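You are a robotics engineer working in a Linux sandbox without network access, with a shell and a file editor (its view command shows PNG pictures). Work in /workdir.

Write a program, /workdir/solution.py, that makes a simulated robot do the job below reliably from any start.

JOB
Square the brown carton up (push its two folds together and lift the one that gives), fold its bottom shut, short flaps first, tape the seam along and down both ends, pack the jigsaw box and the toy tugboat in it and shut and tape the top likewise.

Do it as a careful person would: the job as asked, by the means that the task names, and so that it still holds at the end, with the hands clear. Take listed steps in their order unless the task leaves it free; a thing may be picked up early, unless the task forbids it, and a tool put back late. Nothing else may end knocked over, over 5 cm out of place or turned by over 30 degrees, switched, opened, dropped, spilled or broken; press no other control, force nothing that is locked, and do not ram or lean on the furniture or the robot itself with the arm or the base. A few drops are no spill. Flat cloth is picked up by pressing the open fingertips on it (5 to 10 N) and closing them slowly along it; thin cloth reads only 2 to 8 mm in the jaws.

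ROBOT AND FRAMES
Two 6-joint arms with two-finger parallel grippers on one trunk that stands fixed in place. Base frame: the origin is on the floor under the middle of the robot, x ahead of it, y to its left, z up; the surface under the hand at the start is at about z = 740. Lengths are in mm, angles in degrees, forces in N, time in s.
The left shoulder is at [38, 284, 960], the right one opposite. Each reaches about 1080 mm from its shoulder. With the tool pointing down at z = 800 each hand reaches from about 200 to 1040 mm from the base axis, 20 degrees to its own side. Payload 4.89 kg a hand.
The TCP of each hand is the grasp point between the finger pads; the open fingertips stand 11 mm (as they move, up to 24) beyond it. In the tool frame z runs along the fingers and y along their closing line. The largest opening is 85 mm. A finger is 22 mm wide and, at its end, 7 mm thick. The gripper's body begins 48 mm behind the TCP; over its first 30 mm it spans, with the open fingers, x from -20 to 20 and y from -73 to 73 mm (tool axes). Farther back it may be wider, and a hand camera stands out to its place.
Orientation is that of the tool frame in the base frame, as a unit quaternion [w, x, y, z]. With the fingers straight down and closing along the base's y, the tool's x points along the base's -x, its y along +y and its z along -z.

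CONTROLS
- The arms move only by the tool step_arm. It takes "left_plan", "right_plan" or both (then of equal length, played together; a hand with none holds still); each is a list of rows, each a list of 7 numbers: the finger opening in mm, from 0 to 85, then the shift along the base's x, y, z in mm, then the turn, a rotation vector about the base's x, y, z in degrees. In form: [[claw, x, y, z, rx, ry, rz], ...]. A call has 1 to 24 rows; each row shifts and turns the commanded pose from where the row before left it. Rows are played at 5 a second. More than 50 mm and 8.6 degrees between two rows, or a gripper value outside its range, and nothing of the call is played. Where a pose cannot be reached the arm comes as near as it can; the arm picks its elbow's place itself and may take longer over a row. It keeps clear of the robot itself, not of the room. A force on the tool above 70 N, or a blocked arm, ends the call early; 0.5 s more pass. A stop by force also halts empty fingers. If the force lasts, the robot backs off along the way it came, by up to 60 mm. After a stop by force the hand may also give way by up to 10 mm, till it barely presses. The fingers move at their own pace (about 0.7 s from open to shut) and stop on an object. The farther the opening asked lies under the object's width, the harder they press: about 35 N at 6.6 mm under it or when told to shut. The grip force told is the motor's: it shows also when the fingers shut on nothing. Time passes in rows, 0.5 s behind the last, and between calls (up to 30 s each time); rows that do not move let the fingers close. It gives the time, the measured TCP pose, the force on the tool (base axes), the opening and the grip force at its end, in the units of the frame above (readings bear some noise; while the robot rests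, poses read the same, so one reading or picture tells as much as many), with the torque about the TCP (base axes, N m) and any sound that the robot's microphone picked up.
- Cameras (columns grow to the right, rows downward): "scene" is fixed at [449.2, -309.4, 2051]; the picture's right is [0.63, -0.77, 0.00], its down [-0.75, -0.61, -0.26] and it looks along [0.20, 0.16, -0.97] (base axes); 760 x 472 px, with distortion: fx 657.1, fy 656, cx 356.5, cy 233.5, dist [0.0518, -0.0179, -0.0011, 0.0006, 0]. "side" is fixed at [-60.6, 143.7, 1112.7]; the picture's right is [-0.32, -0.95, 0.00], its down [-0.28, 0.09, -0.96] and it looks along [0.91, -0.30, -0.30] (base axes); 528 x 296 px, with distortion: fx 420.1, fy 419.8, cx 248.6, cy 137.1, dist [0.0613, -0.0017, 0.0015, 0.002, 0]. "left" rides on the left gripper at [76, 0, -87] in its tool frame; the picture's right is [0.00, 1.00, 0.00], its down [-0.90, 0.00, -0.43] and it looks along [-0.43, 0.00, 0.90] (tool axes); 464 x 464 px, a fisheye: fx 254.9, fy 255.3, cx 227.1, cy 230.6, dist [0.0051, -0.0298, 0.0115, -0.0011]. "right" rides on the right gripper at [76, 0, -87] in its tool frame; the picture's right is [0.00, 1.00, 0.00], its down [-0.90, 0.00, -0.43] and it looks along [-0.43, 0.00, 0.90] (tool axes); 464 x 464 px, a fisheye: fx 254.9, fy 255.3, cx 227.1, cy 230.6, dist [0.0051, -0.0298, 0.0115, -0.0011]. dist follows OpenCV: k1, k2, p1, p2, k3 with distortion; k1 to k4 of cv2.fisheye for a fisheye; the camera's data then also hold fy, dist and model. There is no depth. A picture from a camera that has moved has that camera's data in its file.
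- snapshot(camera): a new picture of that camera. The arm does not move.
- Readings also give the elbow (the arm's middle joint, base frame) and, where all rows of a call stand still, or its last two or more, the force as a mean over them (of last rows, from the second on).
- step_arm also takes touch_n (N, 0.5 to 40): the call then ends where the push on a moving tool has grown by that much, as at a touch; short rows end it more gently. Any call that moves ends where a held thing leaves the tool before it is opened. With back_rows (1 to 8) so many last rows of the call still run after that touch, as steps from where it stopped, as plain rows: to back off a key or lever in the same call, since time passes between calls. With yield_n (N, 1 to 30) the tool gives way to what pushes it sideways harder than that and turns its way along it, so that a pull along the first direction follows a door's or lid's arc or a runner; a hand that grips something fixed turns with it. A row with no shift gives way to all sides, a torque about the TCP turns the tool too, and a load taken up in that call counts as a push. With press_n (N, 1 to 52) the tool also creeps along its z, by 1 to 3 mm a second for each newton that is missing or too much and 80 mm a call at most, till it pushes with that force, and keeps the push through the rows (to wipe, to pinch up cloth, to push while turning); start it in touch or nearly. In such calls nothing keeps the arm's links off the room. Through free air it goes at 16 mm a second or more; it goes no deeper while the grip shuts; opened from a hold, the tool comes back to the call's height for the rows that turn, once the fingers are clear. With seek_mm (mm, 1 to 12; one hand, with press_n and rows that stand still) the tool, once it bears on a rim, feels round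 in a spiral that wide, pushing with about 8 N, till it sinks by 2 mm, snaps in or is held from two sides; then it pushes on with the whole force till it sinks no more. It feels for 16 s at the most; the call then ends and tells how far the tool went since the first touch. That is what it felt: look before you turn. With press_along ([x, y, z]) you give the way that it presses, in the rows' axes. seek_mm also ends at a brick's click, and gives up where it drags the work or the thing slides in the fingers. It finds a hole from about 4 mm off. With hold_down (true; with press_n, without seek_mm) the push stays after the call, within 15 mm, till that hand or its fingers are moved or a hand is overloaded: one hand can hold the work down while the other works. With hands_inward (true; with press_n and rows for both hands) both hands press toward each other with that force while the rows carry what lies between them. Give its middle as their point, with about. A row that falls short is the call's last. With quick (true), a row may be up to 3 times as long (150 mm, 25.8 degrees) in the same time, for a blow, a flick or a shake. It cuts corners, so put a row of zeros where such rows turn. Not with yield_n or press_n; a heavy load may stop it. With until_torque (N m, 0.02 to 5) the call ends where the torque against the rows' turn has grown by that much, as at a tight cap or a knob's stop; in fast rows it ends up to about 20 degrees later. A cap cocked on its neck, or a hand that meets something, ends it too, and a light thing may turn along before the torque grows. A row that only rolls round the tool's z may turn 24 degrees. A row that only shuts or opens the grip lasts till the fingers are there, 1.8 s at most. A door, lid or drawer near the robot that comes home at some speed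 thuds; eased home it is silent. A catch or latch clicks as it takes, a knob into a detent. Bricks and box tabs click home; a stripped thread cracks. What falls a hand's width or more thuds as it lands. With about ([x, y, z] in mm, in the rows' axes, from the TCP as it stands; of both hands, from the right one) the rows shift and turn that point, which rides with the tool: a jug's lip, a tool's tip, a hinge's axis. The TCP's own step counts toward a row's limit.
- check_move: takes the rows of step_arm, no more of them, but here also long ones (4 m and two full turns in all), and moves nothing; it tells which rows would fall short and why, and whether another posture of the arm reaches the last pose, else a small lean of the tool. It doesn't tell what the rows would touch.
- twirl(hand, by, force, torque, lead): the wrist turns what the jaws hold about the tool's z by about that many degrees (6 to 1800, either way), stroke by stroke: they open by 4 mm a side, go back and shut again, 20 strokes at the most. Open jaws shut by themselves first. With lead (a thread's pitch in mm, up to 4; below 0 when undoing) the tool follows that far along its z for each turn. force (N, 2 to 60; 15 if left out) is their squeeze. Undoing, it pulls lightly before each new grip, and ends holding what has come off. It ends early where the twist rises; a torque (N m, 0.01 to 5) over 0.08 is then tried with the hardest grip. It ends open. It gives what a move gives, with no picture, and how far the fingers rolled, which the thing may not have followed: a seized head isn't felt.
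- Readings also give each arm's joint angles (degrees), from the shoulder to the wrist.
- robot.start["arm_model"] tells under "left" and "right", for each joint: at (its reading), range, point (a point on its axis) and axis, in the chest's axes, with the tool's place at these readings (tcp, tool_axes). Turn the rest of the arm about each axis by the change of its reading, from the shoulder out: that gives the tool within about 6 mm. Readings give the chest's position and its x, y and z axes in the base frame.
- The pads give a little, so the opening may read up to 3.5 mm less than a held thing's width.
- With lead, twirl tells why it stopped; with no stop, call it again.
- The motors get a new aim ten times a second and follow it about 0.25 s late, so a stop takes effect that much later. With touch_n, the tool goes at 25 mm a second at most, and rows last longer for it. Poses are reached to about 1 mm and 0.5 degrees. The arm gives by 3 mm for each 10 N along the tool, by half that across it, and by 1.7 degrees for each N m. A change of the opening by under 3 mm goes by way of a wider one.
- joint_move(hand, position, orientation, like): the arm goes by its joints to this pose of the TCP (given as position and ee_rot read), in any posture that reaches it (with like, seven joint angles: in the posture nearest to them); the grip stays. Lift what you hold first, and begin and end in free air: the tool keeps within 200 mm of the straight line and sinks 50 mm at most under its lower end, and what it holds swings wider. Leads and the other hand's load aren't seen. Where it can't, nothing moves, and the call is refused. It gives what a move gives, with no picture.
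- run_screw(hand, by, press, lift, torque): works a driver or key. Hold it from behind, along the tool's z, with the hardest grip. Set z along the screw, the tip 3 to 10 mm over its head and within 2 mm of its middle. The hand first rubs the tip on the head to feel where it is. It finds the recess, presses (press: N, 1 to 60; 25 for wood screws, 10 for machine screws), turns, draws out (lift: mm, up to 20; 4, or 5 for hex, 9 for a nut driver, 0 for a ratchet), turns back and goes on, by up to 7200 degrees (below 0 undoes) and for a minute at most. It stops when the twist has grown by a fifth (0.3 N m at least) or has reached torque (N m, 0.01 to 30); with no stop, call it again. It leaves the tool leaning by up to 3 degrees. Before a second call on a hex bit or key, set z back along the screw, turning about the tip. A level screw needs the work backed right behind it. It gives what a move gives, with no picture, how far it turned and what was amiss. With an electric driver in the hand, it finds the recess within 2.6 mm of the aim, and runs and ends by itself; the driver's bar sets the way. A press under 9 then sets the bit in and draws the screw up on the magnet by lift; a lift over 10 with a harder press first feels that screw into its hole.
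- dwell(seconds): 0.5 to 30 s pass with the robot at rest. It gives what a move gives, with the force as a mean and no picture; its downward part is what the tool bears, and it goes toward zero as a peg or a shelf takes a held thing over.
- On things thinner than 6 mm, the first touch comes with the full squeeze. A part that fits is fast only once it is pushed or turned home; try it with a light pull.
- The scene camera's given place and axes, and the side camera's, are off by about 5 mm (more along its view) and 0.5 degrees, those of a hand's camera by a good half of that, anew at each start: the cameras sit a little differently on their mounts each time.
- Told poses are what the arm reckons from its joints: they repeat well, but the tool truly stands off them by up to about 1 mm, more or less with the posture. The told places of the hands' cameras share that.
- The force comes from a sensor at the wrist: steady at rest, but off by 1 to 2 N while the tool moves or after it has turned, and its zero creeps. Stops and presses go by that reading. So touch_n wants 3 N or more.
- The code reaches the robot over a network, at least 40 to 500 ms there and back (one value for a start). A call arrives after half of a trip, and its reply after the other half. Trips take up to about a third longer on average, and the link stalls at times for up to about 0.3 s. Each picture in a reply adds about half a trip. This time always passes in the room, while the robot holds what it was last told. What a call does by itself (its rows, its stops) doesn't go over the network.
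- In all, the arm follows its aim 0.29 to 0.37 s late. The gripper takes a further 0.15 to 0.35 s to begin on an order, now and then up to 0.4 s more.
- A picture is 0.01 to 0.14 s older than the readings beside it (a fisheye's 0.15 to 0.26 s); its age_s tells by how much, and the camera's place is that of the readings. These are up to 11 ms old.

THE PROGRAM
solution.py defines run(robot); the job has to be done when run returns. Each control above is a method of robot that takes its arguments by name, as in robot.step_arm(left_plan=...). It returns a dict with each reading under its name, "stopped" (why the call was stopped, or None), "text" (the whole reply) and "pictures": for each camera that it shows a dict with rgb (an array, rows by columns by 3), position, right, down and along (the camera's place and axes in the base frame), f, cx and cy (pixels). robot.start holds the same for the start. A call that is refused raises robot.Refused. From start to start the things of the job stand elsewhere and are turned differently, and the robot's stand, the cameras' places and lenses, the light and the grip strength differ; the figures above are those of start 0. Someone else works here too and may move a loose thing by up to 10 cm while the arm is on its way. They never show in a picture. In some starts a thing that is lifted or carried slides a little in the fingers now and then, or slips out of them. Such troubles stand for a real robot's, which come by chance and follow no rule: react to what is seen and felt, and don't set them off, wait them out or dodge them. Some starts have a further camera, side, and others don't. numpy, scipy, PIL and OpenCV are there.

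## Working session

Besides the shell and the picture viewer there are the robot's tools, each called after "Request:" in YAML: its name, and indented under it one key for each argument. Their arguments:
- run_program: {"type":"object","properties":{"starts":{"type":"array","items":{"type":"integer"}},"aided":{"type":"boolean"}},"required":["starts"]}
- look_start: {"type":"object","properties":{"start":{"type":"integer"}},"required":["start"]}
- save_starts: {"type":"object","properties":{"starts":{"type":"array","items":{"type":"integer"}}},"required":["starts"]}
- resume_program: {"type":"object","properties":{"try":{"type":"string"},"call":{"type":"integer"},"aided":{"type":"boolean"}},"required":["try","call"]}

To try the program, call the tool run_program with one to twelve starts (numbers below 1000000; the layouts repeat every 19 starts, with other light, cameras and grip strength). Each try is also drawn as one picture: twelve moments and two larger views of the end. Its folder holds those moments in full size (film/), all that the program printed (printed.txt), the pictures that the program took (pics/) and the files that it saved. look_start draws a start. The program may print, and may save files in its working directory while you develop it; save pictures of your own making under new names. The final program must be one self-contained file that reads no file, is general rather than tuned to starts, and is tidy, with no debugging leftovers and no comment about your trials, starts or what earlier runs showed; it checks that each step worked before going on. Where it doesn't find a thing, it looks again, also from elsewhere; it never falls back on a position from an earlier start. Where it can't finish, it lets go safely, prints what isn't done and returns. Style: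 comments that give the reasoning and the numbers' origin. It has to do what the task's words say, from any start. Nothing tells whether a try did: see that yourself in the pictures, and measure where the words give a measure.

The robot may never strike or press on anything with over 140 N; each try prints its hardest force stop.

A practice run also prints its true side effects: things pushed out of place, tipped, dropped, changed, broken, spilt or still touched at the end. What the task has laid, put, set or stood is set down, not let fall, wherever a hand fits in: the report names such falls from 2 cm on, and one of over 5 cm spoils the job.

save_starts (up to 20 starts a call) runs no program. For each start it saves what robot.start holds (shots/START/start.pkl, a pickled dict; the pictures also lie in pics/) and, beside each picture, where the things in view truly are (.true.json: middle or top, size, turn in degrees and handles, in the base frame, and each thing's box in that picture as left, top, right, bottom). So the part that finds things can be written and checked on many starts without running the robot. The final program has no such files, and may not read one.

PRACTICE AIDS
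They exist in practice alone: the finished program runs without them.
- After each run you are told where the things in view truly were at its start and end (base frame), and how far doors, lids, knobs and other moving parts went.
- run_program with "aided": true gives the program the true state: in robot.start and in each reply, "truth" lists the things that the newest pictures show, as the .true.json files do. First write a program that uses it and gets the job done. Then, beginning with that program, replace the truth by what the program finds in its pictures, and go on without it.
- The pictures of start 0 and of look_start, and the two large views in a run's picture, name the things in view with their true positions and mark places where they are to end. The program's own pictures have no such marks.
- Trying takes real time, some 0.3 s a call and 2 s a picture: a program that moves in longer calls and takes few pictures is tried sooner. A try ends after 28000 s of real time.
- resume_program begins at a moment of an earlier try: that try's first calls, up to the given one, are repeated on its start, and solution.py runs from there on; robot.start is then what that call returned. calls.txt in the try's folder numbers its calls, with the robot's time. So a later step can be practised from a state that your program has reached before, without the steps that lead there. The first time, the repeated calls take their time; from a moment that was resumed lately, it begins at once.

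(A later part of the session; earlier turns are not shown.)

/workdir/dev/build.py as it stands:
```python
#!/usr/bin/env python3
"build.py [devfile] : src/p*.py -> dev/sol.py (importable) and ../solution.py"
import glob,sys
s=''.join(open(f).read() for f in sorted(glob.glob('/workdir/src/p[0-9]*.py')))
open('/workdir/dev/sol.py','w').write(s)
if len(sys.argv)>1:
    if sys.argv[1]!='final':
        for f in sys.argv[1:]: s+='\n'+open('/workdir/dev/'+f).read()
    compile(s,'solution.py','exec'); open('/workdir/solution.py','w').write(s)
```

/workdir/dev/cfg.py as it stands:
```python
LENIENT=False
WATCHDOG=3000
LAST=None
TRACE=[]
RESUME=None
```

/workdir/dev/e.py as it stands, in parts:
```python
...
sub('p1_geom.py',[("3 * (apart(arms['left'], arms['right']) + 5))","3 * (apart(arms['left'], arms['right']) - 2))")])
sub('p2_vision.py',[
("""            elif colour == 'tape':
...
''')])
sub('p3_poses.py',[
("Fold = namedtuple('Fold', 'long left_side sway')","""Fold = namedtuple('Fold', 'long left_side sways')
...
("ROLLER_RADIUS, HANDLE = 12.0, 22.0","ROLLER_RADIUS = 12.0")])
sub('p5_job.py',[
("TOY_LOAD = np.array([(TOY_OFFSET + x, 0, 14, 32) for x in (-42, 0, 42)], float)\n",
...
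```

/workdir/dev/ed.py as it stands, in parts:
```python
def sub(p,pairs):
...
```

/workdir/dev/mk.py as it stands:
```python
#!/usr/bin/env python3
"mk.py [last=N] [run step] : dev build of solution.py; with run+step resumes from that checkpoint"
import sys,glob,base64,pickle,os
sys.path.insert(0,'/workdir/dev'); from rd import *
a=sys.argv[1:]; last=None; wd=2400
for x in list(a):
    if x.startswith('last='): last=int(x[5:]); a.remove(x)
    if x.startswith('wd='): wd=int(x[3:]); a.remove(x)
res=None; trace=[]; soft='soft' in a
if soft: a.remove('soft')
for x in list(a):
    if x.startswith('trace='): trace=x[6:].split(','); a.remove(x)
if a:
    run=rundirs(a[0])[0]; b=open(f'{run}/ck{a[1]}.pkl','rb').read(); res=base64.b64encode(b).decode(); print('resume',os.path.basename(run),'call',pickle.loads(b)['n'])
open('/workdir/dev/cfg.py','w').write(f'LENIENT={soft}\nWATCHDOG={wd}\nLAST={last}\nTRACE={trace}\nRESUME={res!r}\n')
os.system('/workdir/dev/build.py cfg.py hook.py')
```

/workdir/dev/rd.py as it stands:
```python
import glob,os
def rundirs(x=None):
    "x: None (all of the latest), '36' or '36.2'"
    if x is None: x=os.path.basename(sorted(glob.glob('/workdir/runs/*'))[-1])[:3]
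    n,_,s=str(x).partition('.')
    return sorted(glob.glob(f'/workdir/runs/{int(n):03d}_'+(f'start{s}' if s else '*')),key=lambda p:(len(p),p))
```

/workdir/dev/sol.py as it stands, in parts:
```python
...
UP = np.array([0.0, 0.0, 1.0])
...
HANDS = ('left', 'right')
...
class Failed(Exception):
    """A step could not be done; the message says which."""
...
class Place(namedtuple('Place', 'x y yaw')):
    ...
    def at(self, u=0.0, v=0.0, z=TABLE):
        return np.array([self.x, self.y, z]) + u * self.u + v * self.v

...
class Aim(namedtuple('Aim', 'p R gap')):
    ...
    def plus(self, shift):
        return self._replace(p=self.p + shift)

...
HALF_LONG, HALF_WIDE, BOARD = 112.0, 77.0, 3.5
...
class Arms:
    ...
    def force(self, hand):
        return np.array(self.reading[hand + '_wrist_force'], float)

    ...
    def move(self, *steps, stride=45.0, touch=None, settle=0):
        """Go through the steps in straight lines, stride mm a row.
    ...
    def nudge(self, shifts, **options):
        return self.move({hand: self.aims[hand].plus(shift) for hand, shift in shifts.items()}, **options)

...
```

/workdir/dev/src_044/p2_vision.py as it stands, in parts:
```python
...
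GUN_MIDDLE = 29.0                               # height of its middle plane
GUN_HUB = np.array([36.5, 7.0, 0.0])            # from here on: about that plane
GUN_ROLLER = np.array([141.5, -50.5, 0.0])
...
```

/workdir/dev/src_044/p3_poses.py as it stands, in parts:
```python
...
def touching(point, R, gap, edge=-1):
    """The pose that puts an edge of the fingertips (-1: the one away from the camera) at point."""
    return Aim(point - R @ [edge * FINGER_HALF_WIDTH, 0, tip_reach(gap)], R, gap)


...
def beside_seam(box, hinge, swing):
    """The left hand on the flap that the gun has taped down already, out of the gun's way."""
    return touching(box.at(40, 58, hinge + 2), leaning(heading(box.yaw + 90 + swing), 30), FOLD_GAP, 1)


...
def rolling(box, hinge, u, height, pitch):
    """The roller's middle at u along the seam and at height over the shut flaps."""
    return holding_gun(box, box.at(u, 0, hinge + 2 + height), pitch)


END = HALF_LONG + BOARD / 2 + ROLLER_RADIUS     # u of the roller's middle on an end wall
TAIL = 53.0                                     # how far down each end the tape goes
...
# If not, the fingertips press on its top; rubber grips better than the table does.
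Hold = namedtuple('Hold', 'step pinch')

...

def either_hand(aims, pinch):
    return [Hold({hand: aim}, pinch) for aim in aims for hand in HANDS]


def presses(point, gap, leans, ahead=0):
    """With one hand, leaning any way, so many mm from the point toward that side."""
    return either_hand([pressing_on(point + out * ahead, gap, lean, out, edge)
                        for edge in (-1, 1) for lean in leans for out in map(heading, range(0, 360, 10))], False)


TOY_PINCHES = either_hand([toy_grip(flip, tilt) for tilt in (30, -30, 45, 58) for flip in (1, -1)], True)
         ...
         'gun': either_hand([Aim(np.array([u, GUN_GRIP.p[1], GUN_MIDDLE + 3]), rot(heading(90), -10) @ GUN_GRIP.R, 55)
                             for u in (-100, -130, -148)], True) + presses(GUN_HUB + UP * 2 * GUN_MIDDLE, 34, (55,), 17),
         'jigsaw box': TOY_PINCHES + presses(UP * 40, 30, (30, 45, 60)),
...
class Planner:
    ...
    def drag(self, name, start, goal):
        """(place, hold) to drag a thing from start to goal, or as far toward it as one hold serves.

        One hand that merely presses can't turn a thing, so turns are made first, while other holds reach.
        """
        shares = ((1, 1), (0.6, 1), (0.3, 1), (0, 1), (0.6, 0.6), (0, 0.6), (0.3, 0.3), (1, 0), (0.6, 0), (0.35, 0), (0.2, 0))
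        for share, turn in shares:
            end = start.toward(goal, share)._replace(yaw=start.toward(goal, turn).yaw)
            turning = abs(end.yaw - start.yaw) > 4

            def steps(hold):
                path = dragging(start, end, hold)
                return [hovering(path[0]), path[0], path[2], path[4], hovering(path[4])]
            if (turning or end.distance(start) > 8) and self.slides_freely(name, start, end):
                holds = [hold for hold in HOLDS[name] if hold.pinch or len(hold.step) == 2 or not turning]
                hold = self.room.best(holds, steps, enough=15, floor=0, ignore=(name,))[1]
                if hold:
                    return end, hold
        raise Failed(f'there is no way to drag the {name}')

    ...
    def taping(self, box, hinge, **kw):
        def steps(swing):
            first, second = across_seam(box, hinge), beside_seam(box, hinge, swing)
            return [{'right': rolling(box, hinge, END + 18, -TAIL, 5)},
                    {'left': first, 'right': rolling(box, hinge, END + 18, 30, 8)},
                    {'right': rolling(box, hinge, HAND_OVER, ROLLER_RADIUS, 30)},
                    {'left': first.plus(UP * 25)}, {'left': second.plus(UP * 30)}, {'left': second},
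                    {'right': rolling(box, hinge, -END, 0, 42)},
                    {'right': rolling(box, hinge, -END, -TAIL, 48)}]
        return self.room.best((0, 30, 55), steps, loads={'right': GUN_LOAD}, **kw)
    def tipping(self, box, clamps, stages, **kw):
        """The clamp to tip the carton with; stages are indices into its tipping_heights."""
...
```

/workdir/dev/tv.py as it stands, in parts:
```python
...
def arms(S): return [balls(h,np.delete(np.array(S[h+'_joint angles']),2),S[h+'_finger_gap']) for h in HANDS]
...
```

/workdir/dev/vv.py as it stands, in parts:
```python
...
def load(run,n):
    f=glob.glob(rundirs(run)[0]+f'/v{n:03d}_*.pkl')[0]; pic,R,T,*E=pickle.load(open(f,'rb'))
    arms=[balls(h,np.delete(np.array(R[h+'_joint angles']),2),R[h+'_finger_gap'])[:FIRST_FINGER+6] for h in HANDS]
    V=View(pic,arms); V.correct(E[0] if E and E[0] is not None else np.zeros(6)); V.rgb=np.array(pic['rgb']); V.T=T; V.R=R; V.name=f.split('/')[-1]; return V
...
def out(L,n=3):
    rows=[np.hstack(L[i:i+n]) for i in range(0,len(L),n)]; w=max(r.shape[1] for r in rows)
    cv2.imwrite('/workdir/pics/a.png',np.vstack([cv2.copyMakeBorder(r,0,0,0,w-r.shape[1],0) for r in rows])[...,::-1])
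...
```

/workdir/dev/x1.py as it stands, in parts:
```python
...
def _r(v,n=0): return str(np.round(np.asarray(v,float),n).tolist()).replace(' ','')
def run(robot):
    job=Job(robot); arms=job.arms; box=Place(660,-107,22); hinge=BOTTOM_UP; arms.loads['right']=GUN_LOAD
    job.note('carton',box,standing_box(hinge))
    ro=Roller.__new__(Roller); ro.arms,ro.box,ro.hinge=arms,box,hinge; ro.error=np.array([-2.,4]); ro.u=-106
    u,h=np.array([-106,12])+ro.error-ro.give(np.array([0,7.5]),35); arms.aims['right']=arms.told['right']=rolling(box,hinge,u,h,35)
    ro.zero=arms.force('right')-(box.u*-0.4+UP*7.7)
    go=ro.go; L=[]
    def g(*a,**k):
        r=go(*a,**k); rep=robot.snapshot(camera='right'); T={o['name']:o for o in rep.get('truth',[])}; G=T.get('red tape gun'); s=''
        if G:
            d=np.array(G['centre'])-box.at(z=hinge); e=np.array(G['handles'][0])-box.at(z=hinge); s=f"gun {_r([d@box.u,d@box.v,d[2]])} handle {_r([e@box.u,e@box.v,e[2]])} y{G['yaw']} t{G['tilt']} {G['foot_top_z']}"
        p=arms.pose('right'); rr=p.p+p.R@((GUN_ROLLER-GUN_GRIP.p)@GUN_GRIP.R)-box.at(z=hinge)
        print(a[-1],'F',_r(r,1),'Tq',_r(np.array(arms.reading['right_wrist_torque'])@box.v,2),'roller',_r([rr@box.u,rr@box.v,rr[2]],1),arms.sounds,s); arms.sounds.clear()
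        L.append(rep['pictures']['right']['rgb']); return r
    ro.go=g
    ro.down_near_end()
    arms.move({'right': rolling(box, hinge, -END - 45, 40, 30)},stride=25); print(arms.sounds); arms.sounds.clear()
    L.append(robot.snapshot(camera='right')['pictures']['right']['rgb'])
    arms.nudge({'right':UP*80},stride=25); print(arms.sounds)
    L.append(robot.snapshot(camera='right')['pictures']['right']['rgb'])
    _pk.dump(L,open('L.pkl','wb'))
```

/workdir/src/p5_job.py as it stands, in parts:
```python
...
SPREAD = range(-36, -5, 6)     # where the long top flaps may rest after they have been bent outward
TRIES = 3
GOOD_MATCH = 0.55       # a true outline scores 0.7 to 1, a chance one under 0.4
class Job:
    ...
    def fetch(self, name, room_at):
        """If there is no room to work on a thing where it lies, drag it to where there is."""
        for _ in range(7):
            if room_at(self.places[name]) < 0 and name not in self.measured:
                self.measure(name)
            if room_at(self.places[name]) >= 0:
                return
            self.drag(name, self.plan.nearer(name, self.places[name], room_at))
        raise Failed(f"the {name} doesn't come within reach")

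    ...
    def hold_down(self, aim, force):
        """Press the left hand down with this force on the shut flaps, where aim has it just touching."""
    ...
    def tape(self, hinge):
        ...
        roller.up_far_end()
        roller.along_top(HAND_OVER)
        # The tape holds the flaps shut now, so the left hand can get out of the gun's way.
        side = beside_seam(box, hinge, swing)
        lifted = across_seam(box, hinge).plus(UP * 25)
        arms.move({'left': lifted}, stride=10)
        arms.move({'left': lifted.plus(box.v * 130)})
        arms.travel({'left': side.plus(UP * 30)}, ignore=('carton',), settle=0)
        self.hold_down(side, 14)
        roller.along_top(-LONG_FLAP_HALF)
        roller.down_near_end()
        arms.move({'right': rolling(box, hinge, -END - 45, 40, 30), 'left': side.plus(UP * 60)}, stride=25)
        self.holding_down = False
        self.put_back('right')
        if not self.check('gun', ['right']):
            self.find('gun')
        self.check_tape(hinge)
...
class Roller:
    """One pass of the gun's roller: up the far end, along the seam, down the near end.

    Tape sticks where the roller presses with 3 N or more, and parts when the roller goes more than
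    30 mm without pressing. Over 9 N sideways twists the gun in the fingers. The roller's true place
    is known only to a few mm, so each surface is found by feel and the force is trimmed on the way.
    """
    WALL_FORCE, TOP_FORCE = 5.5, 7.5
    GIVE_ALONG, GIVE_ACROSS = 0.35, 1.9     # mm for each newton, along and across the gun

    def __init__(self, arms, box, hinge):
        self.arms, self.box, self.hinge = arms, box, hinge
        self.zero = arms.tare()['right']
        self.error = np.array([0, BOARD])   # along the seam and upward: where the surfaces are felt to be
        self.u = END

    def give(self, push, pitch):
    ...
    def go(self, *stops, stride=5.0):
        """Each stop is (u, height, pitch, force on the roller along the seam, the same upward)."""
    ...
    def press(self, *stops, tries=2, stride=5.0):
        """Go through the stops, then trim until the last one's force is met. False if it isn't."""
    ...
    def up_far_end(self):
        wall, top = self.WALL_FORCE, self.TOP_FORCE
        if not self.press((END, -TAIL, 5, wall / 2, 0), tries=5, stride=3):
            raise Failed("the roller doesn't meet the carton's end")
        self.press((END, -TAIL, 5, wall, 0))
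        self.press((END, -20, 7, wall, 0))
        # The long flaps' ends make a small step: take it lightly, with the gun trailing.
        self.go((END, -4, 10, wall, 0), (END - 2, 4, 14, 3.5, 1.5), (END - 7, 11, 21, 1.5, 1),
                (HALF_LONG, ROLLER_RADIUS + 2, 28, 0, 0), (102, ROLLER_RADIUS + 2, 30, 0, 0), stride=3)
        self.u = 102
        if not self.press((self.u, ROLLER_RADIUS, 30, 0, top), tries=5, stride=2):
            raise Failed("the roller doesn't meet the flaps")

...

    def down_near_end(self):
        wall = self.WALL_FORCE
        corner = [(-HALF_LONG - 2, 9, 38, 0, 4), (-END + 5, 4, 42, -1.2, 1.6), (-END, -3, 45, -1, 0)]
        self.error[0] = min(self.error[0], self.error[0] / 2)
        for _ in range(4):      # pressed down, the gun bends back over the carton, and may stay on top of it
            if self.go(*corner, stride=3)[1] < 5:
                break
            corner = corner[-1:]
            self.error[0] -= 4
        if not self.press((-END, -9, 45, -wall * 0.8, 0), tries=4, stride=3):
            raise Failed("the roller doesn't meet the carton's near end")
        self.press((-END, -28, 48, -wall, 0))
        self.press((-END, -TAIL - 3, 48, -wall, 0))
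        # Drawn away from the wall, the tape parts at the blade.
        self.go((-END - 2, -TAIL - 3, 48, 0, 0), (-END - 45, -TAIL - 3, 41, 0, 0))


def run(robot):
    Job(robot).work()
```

View /workdir/pics/a.png

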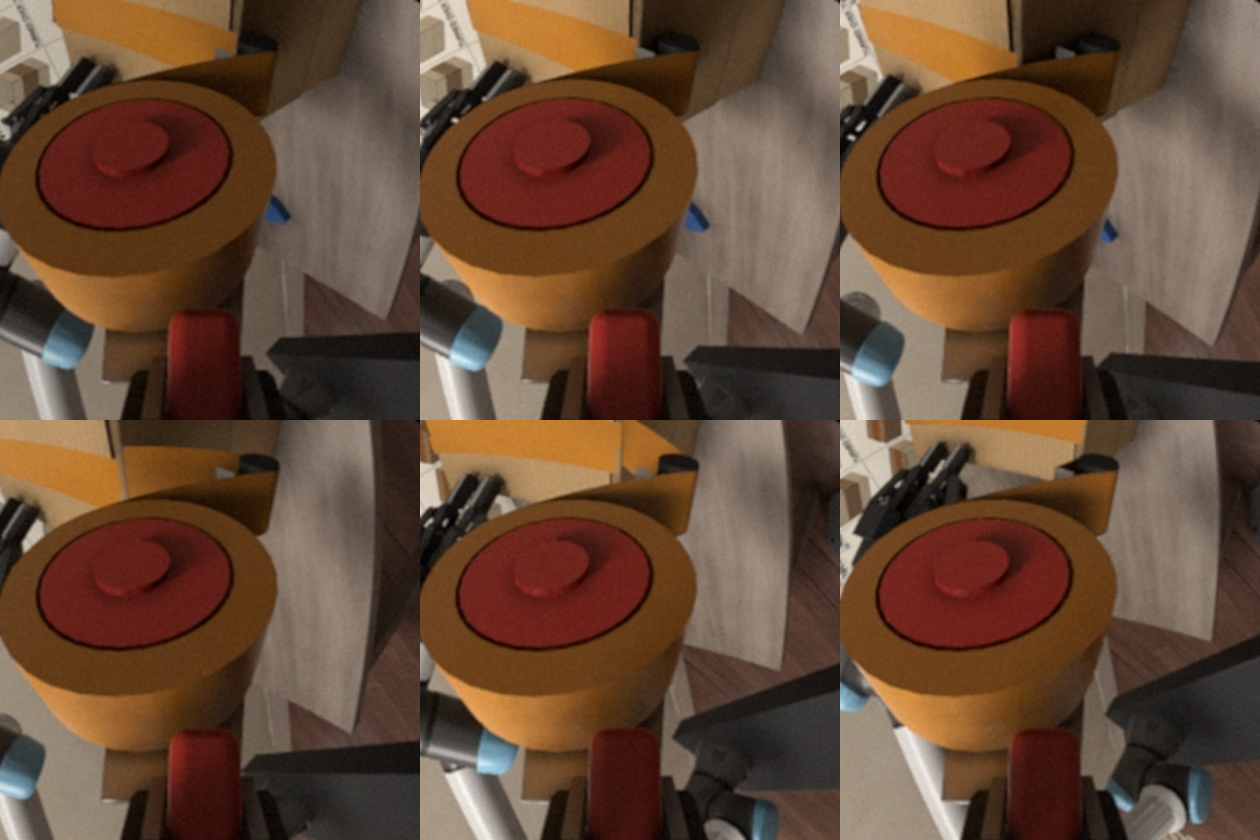

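```bash
cd /workdir/dev
python3 - <<'E'
from ed import sub
sub('p5_job.py',[(("    def down_near_end(self):","\n\ndef run(robot)"),'''    def down_near_end(self):
        wall = self.NEAR_FORCE
        corner = [(-HALF_LONG - 2, 9, 38, 0, 4), (-END + 3, 5, 43, 0, 1), (-END - 8, -3, 47, 0, 0)]
        self.error[0] = min(self.error[0], self.error[0] / 2)
        for _ in range(4):      # pressed down, the gun bends back over the carton, and may stay on top of it
            felt = self.go(*corner, stride=3)
            if felt[1] < 5:
                break
            corner = corner[-1:]
            self.error[0] -= 4
        # The roller is just clear of the wall. As the gun has turned, the sensor's zero has shifted by up to 2.5 N.
        self.zero += self.box.u * np.clip(felt[0], -3, 3)
        if not self.press((-END, -8, 48, -wall, 0), tries=4, stride=3):
            raise Failed("the roller doesn't meet the carton's near end")
        self.press((-END, -28, 50, -wall, 0))
        self.press((-END, -TAIL - 3, 50, -wall, 0))
        # Drawn away from the wall, the tape parts at the blade.
        self.go((-END - 2, -TAIL - 3, 50, 0, 0), (-END - 45, -TAIL - 3, 41, 0, 0))
'''),("    WALL_FORCE, TOP_FORCE = 5.5, 7.5\n","    FAR_FORCE, TOP_FORCE, NEAR_FORCE = 5.5, 7.5, 7.0    # the far end is pressed squarely across the gun\n"),
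("wall, top = self.WALL_FORCE, self.TOP_FORCE","wall, top = self.FAR_FORCE, self.TOP_FORCE")])
sub('p3_poses.py',[("rolling(box, hinge, -END, -TAIL, 48)","rolling(box, hinge, -END, -TAIL, 50)")])
E
./build.py x1.py
```

```text
(no output)
```

Request:
resume_program:
  try: "044_start6"
  call: 157
  aided: true

```text
start 6: the program crashed; ended at 561 s after 11 calls; force stops 0; side effects: toy carton back bottom is still touched; tape gun is still touched; picture: runs/046_start6/film.png
truly, at the start (base frame, mm): brown carton middle [616.0, -41.0, 742.0], turned -61.0 degrees; jigsaw box middle [607.0, 234.0, 760.0], turned -92.0 degrees; brown carton inside top [573.0, -65.0, 818.0], turned -61.0 degrees; toy tugboat middle [473.0, 194.0, 763.0], turned -154.0 degrees; brown carton back bottom flap middle [607.0, -218.0, 751.0], turned to 0.0 degrees (shut 90.0, open 0.0); brown carton right bottom flap middle [628.0, -247.0, 744.0], turned to -0.0 degrees (shut 90.0, open 0.0); brown carton back wall middle [689.0, -172.0, 751.0], turned to 178.0 degrees (shut 90.0, open 0.0); brown carton right wall middle [706.0, -203.0, 744.0], turned to 2.0 degrees (shut 90.0, open 0.0); brown carton front bottom flap middle [534.0, -87.0, 742.0], turned to 0.0 degrees (shut 90.0, open 0.0); brown carton back top flap middle [771.0, -126.0, 751.0], turned to 0.0 degrees (shut 90.0, open 0.0); brown carton right top flap middle [785.0, -159.0, 744.0], turned to -0.0 degrees (shut 90.0, open 0.0); brown carton left bottom flap middle [520.0, -54.0, 748.0], turned to 0.0 degrees (shut 90.0, open 0.0); brown carton left wall middle [599.0, -11.0, 748.0], turned to 2.0 degrees (shut 90.0, open 0.0); brown carton front top flap middle [698.0, 4.0, 742.0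], turned to 0.0 degrees (shut 90.0, open 0.0); leaflet middle [936.0, 153.0, 873.0], turned -48.0 degrees; brown carton left top flap middle [677.0, 33.0, 748.0], turned to 0.0 degrees (shut 90.0, open 0.0)
truly, at the end (base frame, mm): brown carton middle [692.0, -179.0, 872.0], turned 23.0 degrees; jigsaw box middle [607.0, 234.0, 760.0], turned -92.0 degrees; brown carton inside top [662.0, -108.0, 921.0], turned 23.0 degrees; toy tugboat middle [473.0, 194.0, 763.0], turned -154.0 degrees; brown carton back bottom flap middle [650.0, -71.0, 927.0], turned to 90.4 degrees (shut 90.0, open 0.0); brown carton right bottom flap middle [731.0, -78.0, 921.0], turned to 93.5 degrees (shut 90.0, open 0.0); red tape gun middle [486.0, -177.0, 1057.0], turned 24.0 degrees; brown carton back wall middle [636.0, -36.0, 871.0], turned to 91.4 degrees (shut 90.0, open 0.0); brown carton front bottom flap middle [677.0, -144.0, 927.0], turned to 90.5 degrees (shut 90.0, open 0.0); brown carton right wall middle [767.0, -64.0, 871.0], turned to 88.6 degrees (shut 90.0, open 0.0); brown carton left bottom flap middle [596.0, -137.0, 920.0], turned to 95.1 degrees (shut 90.0, open 0.0); brown carton back top flap middle [636.0, -36.0, 778.0], turned to 0.2 degrees (shut 90.0, open 0.0); brown carton left wall middle [561.0, -151.0, 872.0], turned to 88.6 degrees (shut 90.0, open 0.0); brown carton right top flap middle [767.0, -65.0, 781.0], turned to 0.0 degrees (shut 90.0, open 0.0); brown carton front top flap middle [692.0, -179.0, 778.0], turned to 1.0 degrees (shut 90.0, open 0.0); brown carton left top flap middle [560.0, -151.0, 782.0], turned to 0.0 degrees (shut 90.0, open 0.0)
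truly, parts that move: brown carton back bottom flap turns from 90 (shut) to 0 (open) degrees: 0 at the start, 0 to 90.4 on the way, 90.4 at the end; brown carton right bottom flap turns from 90 (shut) to 0 (open) degrees: -0 at the start, -0 to 93.6 on the way, 93.5 at the end; brown carton back wall turns from 90 (shut) to 0 (open) degrees: 178 at the start, 91.4 to 178 on the way, 91.4 at the end; brown carton right wall turns from 90 (shut) to 0 (open) degrees: 2 at the start, 2 to 88.6 on the way, 88.6 at the end; brown carton front bottom flap turns from 90 (shut) to 0 (open) degrees: 0 at the start, 0 to 90.6 on the way, 90.5 at the end; brown carton back top flap turns from 90 (shut) to 0 (open) degrees: 0 at the start, -0.4 to 0.2 on the way, 0.2 at the end; brown carton right top flap turns from 90 (shut) to 0 (open) degrees: -0 at the start, -0 to -0 on the way, 0 at the end; brown carton left bottom flap turns from 90 (shut) to 0 (open) degrees: 0 at the start, 0 to 95.1 on the way, 95.1 at the end
(-133.75, -3, 47, 0, 0) F [-1.3,0.7] Tq -1.27 roller [-137.6,-0.2,3.7] [] gun [-202.0,1.0,134.0] handle [-283.0,-2.0,185.0] y25.0 t92 [910.0, 1212.0]
(-125.75, -8, 48, -7.0, 0) F [-4.6,1.2] Tq -0.84 roller [-126.3,0.4,3.0] ['rip'] gun [-192.0,1.0,132.0] handle [-272.0,-2.0,184.0] y24.0 t92 [908.0, 1211.0]
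(-125.75, -8, 48, -7.0, 0) F [-5.0,-0.4] Tq -0.89 roller [-124.9,0.6,1.6] [] gun [-191.0,0.0,131.0] handle [-270.0,-1.0,183.0] y24.0 t92 [906.0, 1210.0]
(-125.75, -8, 48, -7.0, 0) F [-4.5,0.7] Tq -0.74 roller [-123.8,0.7,1.3] [] gun [-189.0,1.0,130.0] handle [-268.0,-1.0,183.0] y24.0 t93 [904.0, 1210.0]
(-125.75, -8, 48, -7.0, 0) F [-4.3,0.0] Tq -0.62 roller [-122.6,0.9,1.2] [] gun [-188.0,0.0,130.0] handle [-267.0,-1.0,183.0] y24.0 t93 [904.0, 1211.0]
Traceback (most recent call last):
  File "solution.py", line 2177, in run
    ro.down_near_end()
    ~~~~~~~~~~~~~~~~^^
  File "solution.py", line 2150, in down_near_end
    raise Failed("the roller doesn't meet the carton's near end")
<run_path>.Failed: the roller doesn't meet the carton's near end
```

```bash
cd /workdir/dev; python3 - <<'E'
from vv import *
L=pickle.load(open(rundirs(None)[-1]+'/L.pkl','rb'))
out([cv2.resize(np.ascontiguousarray(np.array(x)[0:140,130:340]),(420,280),interpolation=cv2.INTER_CUBIC) for x in L[:1]+L[-5:]],3)
E
```

```text
Traceback (most recent call last):
  File "<stdin>", line 2, in <module>
FileNotFoundError: [Errno 2] No such file or directory: '/workdir/runs/046_start6/L.pkl'
```

View /workdir/pics/a.png

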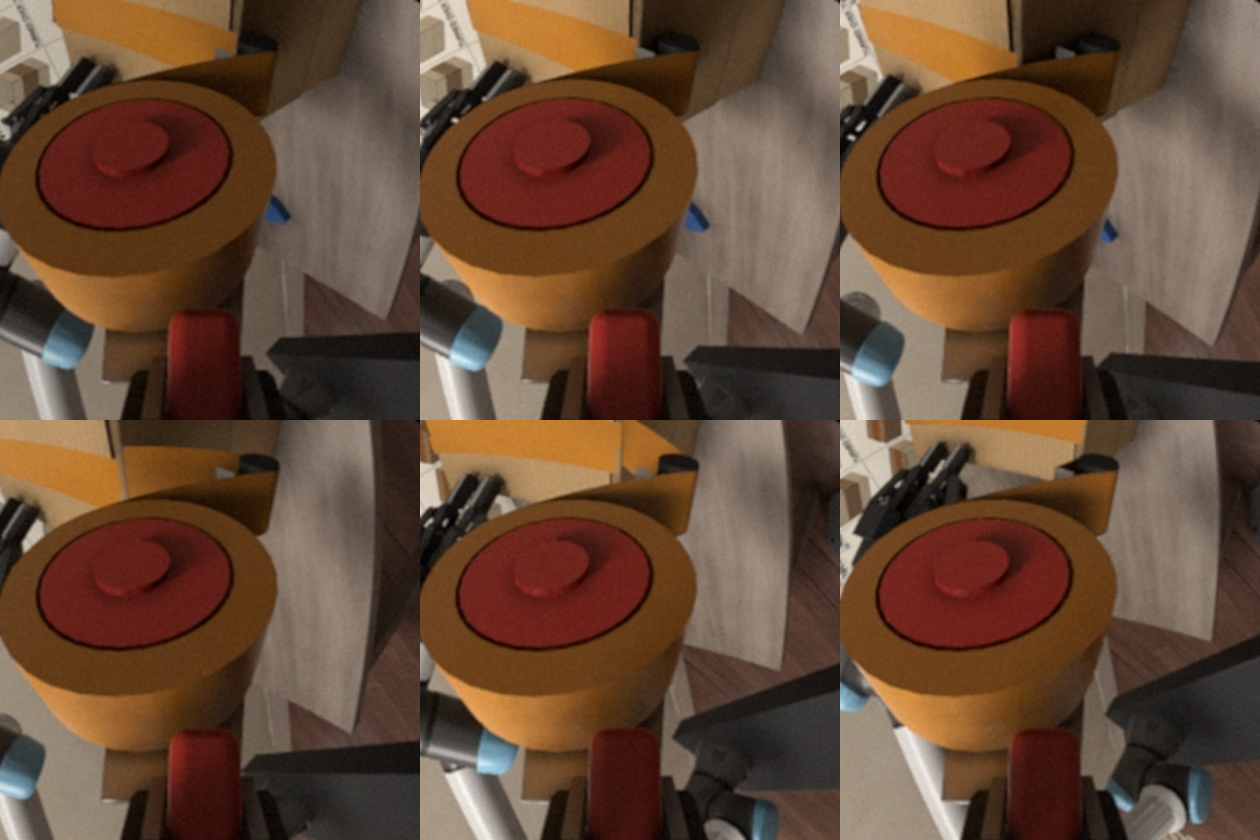

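```bash
cd /workdir/dev; python3 - <<'E'
from ed import sub
sub('p5_job.py',[("self.hold_down(side, 14)","self.hold_down(side, 24)"),
("if not self.press((-END, -8, 48, -wall, 0), tries=4, stride=3):","if not self.press((-END - 3, -11, 48, 0, 0), (-END, -13, 48, -wall, 0), tries=4, stride=3):"),("self.press((-END, -28, 50, -wall, 0))","self.press((-END, -30, 50, -wall, 0))")])
sub('p3_poses.py',[("""    \"\"\"The left hand on the flap that the gun has taped down already, out of the gun's way.\"\"\"
    return touching(box.at(40, 58, hinge + 2)""","""    \"\"\"The left hand out of the gun's way, but midway along, where it best keeps the carton from tipping.\"\"\"
    return touching(box.at(0, 58, hinge + 2)""")])
s=open('x1.py').read()
s=s.replace("    go=ro.go;","""    side=beside_seam(box,hinge,0); arms.nudge({'left':UP*30}); arms.move({'left':side.plus(UP*30)}); job.hold_down(side,24); print(arms.force('left'))
    go=ro.go;""").replace("    ro.down_near_end()\n","    try: ro.down_near_end()\n    except Failed as e: print(e)\n").replace("arms.sounds,s)","arms.sounds,s,T.get('brown carton',{}).get('centre'))")
open('x1.py','w').write(s)
E
./build.py x1.py
```

```text
(no output)
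```

Request:
resume_program:
  try: "044_start6"
  call: 157
  aided: true

```text
start 6: the program ran to its end; ended at 584 s after 29 calls; force stops 0; side effects: toy carton back bottom is still touched; tape gun is still touched; picture: runs/047_start6/film.png
truly, at the start (base frame, mm): brown carton middle [616.0, -41.0, 742.0], turned -61.0 degrees; jigsaw box middle [607.0, 234.0, 760.0], turned -92.0 degrees; brown carton inside top [573.0, -65.0, 818.0], turned -61.0 degrees; toy tugboat middle [473.0, 194.0, 763.0], turned -154.0 degrees; brown carton back bottom flap middle [607.0, -218.0, 751.0], turned to 0.0 degrees (shut 90.0, open 0.0); brown carton right bottom flap middle [628.0, -247.0, 744.0], turned to -0.0 degrees (shut 90.0, open 0.0); brown carton back wall middle [689.0, -172.0, 751.0], turned to 178.0 degrees (shut 90.0, open 0.0); brown carton right wall middle [706.0, -203.0, 744.0], turned to 2.0 degrees (shut 90.0, open 0.0); brown carton front bottom flap middle [534.0, -87.0, 742.0], turned to 0.0 degrees (shut 90.0, open 0.0); brown carton back top flap middle [771.0, -126.0, 751.0], turned to 0.0 degrees (shut 90.0, open 0.0); brown carton right top flap middle [785.0, -159.0, 744.0], turned to -0.0 degrees (shut 90.0, open 0.0); brown carton left bottom flap middle [520.0, -54.0, 748.0], turned to 0.0 degrees (shut 90.0, open 0.0); brown carton left wall middle [599.0, -11.0, 748.0], turned to 2.0 degrees (shut 90.0, open 0.0); brown carton front top flap middle [698.0, 4.0, 742.0], turned to 0.0 degrees (shut 90.0, open 0.0); leaflet middle [936.0, 153.0, 873.0], turned -48.0 degrees; brown carton left top flap middle [677.0, 33.0, 748.0], turned to 0.0 degrees (shut 90.0, open 0.0)
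truly, at the end (base frame, mm): brown carton middle [689.0, -180.0, 871.0], turned 22.0 degrees; jigsaw box middle [607.0, 234.0, 760.0], turned -92.0 degrees; brown carton inside top [661.0, -108.0, 921.0], turned 22.0 degrees; toy tugboat middle [473.0, 194.0, 763.0], turned -154.0 degrees; brown carton back bottom flap middle [649.0, -71.0, 927.0], turned to 90.5 degrees (shut 90.0, open 0.0); red tape gun middle [478.0, -180.0, 1192.0], turned 25.0 degrees; brown carton back wall middle [635.0, -36.0, 871.0], turned to 91.4 degrees (shut 90.0, open 0.0); brown carton left bottom flap middle [594.0, -136.0, 920.0], turned to 95.0 degrees (shut 90.0, open 0.0); brown carton right bottom flap middle [730.0, -79.0, 921.0], turned to 93.5 degrees (shut 90.0, open 0.0); brown carton front bottom flap middle [675.0, -144.0, 927.0], turned to 90.5 degrees (shut 90.0, open 0.0); brown carton left wall middle [558.0, -149.0, 871.0], turned to 88.6 degrees (shut 90.0, open 0.0); brown carton right wall middle [766.0, -66.0, 871.0], turned to 88.6 degrees (shut 90.0, open 0.0); brown carton back top flap middle [635.0, -35.0, 778.0], turned to -0.6 degrees (shut 90.0, open 0.0); brown carton left top flap middle [558.0, -149.0, 781.0], turned to 0.0 degrees (shut 90.0, open 0.0); brown carton right top flap middle [766.0, -66.0, 781.0], turned to 0.0 degrees (shut 90.0, open 0.0); brown carton front top flap middle [689.0, -179.0, 778.0], turned to 1.4 degrees (shut 90.0, open 0.0)
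truly, parts that move: brown carton back bottom flap turns from 90 (shut) to 0 (open) degrees: 0 at the start, 0 to 90.5 on the way, 90.5 at the end; brown carton right bottom flap turns from 90 (shut) to 0 (open) degrees: -0 at the start, -0 to 93.6 on the way, 93.5 at the end; brown carton back wall turns from 90 (shut) to 0 (open) degrees: 178 at the start, 91.4 to 178 on the way, 91.4 at the end; brown carton right wall turns from 90 (shut) to 0 (open) degrees: 2 at the start, 2 to 88.6 on the way, 88.6 at the end; brown carton front bottom flap turns from 90 (shut) to 0 (open) degrees: 0 at the start, 0 to 90.6 on the way, 90.5 at the end; brown carton back top flap turns from 90 (shut) to 0 (open) degrees: 0 at the start, -1 to 0 on the way, -0.6 at the end; brown carton right top flap turns from 90 (shut) to 0 (open) degrees: -0 at the start, -0 to -0 on the way, 0 at the end; brown carton left bottom flap turns from 90 (shut) to 0 (open) degrees: 0 at the start, 0 to 95.1 on the way, 95 at the end
[-1.5 -1.3 26.6]
(-133.75, -3, 47, 0, 0) F [-2.0,-0.1] Tq -1.38 roller [-137.6,0.5,3.5] [] gun [-203.0,1.0,134.0] handle [-283.0,-1.0,185.0] y25.0 t92 [909.0, 1212.0] [689.0, -180.0, 871.0]
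(-125.75, -13, 48, -7.0, 0) F [-3.5,-0.4] Tq -0.86 roller [-126.0,0.2,-3.0] [] gun [-192.0,1.0,126.0] handle [-271.0,-1.0,178.0] y24.0 t92 [901.0, 1205.0] [689.0, -180.0, 871.0]
(-125.75, -13, 48, -7.0, 0) F [-4.3,0.6] Tq -0.71 roller [-123.8,0.3,-3.2] ['rip'] gun [-190.0,0.0,125.0] handle [-268.0,-1.0,179.0] y23.0 t93 [899.0, 1206.0] [689.0, -180.0, 871.0]
(-125.75, -13, 48, -7.0, 0) F [-5.0,0.5] Tq -0.65 roller [-122.8,0.9,-3.2] [] gun [-189.0,-0.0,125.0] handle [-267.0,-1.0,179.0] y24.0 t93 [898.0, 1206.0] [689.0, -180.0, 871.0]
(-125.75, -13, 48, -7.0, 0) F [-5.6,1.1] Tq -0.52 roller [-121.8,1.2,-4.0] [] gun [-187.0,-0.0,124.0] handle [-265.0,-1.0,179.0] y23.0 t93 [897.0, 1206.0] [689.0, -180.0, 871.0]
(-125.75, -30, 50, -7.0, 0) F [-5.3,1.1] Tq -0.5 roller [-121.3,1.5,-21.5] ['rip'] gun [-191.0,-0.0,104.0] handle [-271.0,-1.0,157.0] y23.0 t93 [879.0, 1184.0] [689.0, -180.0, 871.0]
(-125.75, -30, 50, -7.0, 0) F [-6.1,0.9] Tq -0.43 roller [-120.9,1.8,-21.8] [] gun [-190.0,-1.0,104.0] handle [-269.0,-1.0,157.0] y23.0 t93 [878.0, 1184.0] [689.0, -180.0, 871.0]
(-125.75, -56.0, 50, -7.0, 0) F [-6.3,1.0] Tq -0.46 roller [-120.2,1.3,-47.7] ['rip'] gun [-189.0,-1.0,78.0] handle [-269.0,-0.0,131.0] y23.0 t93 [851.0, 1158.0] [689.0, -180.0, 871.0]
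(-170.75, -56.0, 41, 0, 0) F [0.4,-0.9] Tq -1.55 roller [-164.1,1.9,-48.5] [] gun [-217.0,1.0,86.0] handle [-292.0,-1.0,146.0] y25.0 t92 [855.0, 1171.0] [689.0, -180.0, 871.0]
['snap']
[]
```

```bash
cd /workdir/dev; python3 - <<'E'
from vv import *
L=pickle.load(open(rundirs(None)[-1]+'/L.pkl','rb'))
out([cv2.resize(np.ascontiguousarray(np.array(x)[0:140,130:340]),(360,240),interpolation=cv2.INTER_CUBIC) for x in L[:1]+L[-5:]],3)
E
```

```text
(no output)
```

View /workdir/pics/a.png

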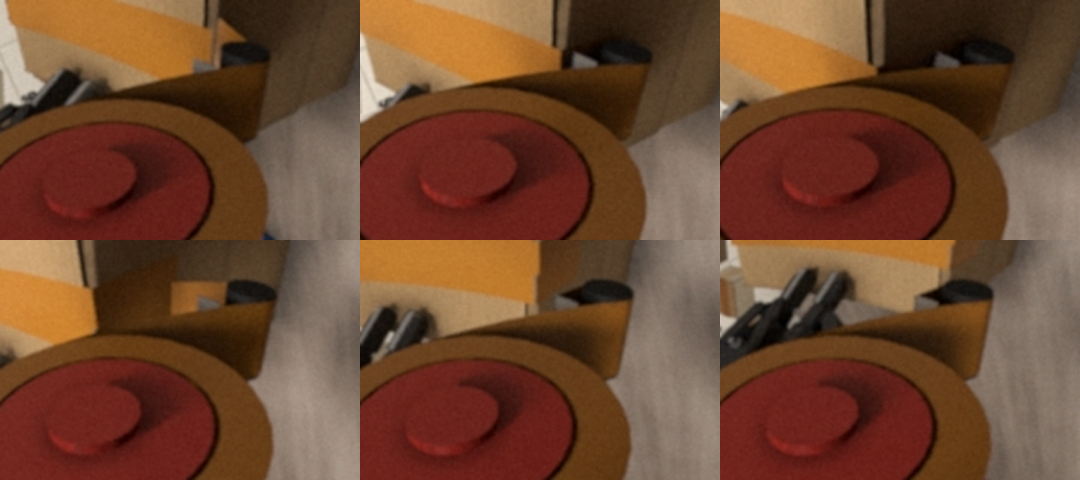

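```bash
cd /workdir/dev; python3 - <<'E'
from ed import sub
sub('p5_job.py',[("(-END, -13, 48, -wall, 0), tries=4, stride=3)","(-END, -13, 48, -wall, 0), tries=7, stride=3)"),
("self.press((-END, -30, 50, -wall, 0))","self.press((-END, -30, 50, -wall, 0), tries=3)"),
("self.press((-END, -TAIL - 3, 50, -wall, 0))","self.press((-END, -TAIL - 5, 50, -wall, 0))"),
("self.go((-END - 2, -TAIL - 3, 50, 0, 0), (-END - 45, -TAIL - 3, 41, 0, 0))","self.go((-END - 2, -TAIL - 5, 50, 0, 0), (-END - 50, -TAIL - 5, 41, 0, 0))"),
("TRIES = 3","TRIES = 4"),
# drags
("""            if room_at(self.places[name]) < 0 and name not in self.measured:
""","""            if name not in self.measured and (self.again or room_at(self.places[name]) < 0):
"""),
])
sub('p3_poses.py',[("""Hold = namedtuple('Hold', 'step pinch')""","""Hold = namedtuple('Hold', 'step pinch turns', defaults=[True])"""),
("""def either_hand(aims, pinch):
    return [Hold({hand: aim}, pinch) for aim in aims for hand in HANDS]""","""def either_hand(aims, *kind):
    return [Hold({hand: aim}, *kind) for aim in aims for hand in HANDS]"""),
("""    \"\"\"With one hand, leaning any way, so many mm from the point toward that side.\"\"\"
""","""    \"\"\"With one hand, leaning any way, so many mm from the point toward that side.

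    Only fingertips that are far apart can turn a thing against the table's friction.
    \"\"\"
"""),
("for out in map(heading, range(0, 360, 10))], False)","for out in map(heading, range(0, 360, 10))], False, gap > 60)"),
("presses(GUN_HUB + UP * 2 * GUN_MIDDLE, 34, (55,), 17)","presses(GUN_HUB + UP * GUN_ROLL_TOP, 76, (45, 56), 14)"),
("""        One hand that merely presses can't turn a thing, so turns are made first, while other holds reach.
""","""        Not every hold can turn a thing, so turns are made first, while more holds reach.
"""),
("if hold.pinch or len(hold.step) == 2 or not turning]","if hold.turns or not turning]")])
sub('p2_vision.py',[("GUN_HUB = np.array","GUN_ROLL_TOP = 54.0\nGUN_HUB = np.array")])
E
./build.py; timeout 200 python3 f1.py 16 10 | cut -c1-200
```

```text
16 carton m-1000 [751.  37.  -6.] -> [729.  19. -46.] of [729.  19. -46.] False [('left', [-4.0, 112.0, 34.0], 15), ('right', [-4.0, -112.0, 34.0], 15)] 0s
16 spot [700. -16. -20.] 15
16 gun m-1000 [1104.   79.  112.] -> [1026.   47.   88.] of [974.  26.  72.] False [('left', [42.0, 22.0, 71.0], 45)] 2s
16 gun m-1000 [1026.   47.   88.] -> [986.  48.  68.] of [986.  48.  68.] False [('left', [36.0, 23.0, 71.0], 45)] 0s
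16 gun m21 [986.  48.  68.] -> [1057.   67.   95.] of [1104.   79.  112.] False [('left', [36.0, 23.0, 71.0], 45)] 0s
16 gun m-1000 [1057.   67.   95.] -> [1104.   79.  112.] of [1104.   79.  112.] False [('left', [42.0, 22.0, 71.0], 45)] 0s
10 spot [ 740. -171.  -10.] 15
10 gun m-1000 [1174. -300.   44.] -> [1118. -298.   34.] of [1118. -298.   34.] True [('right', [-148.0, -17.0, 32.0], 55)] 0s
10 gun m28 [1118. -298.   34.] -> [1174. -300.   44.] of [1174. -300.   44.] True [('right', [-148.0, -17.0, 32.0], 55)] 0s
```

```bash
cd /workdir/dev; (timeout 150 python3 mock.py 8 16 5 13 > o1.txt 2>&1 & timeout 150 python3 mock.py 0 10 6 17 > o2.txt 2>&1; wait); cat o1.txt o2.txt | cut -c1-160; ./mk.py wd=3000; rm -rf src_048; cp -r ../src src_048
```

```text
layout 8: The carton is packed and taped.
   sim 1104 s, cpu 22 s (8, 'tape')
layout 16: The carton is packed and taped.
   sim 1146 s, cpu 21 s (8, 'tape')
layout 5: The carton is packed and taped.
   sim 1038 s, cpu 21 s (8, 'tape')
layout 13: The carton is packed and taped.
   sim 1068 s, cpu 14 s (8, 'tape')
layout 0: The carton is packed and taped.
   sim 1066 s, cpu 13 s (8, 'tape')
layout 10: The carton is packed and taped.
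   sim 1175 s, cpu 12 s (8, 'tape')
layout 6: The carton is packed and taped.
   sim 1015 s, cpu 20 s (8, 'tape')
layout 17: The carton is packed and taped.
   sim 1048 s, cpu 21 s (8, 'tape')
```

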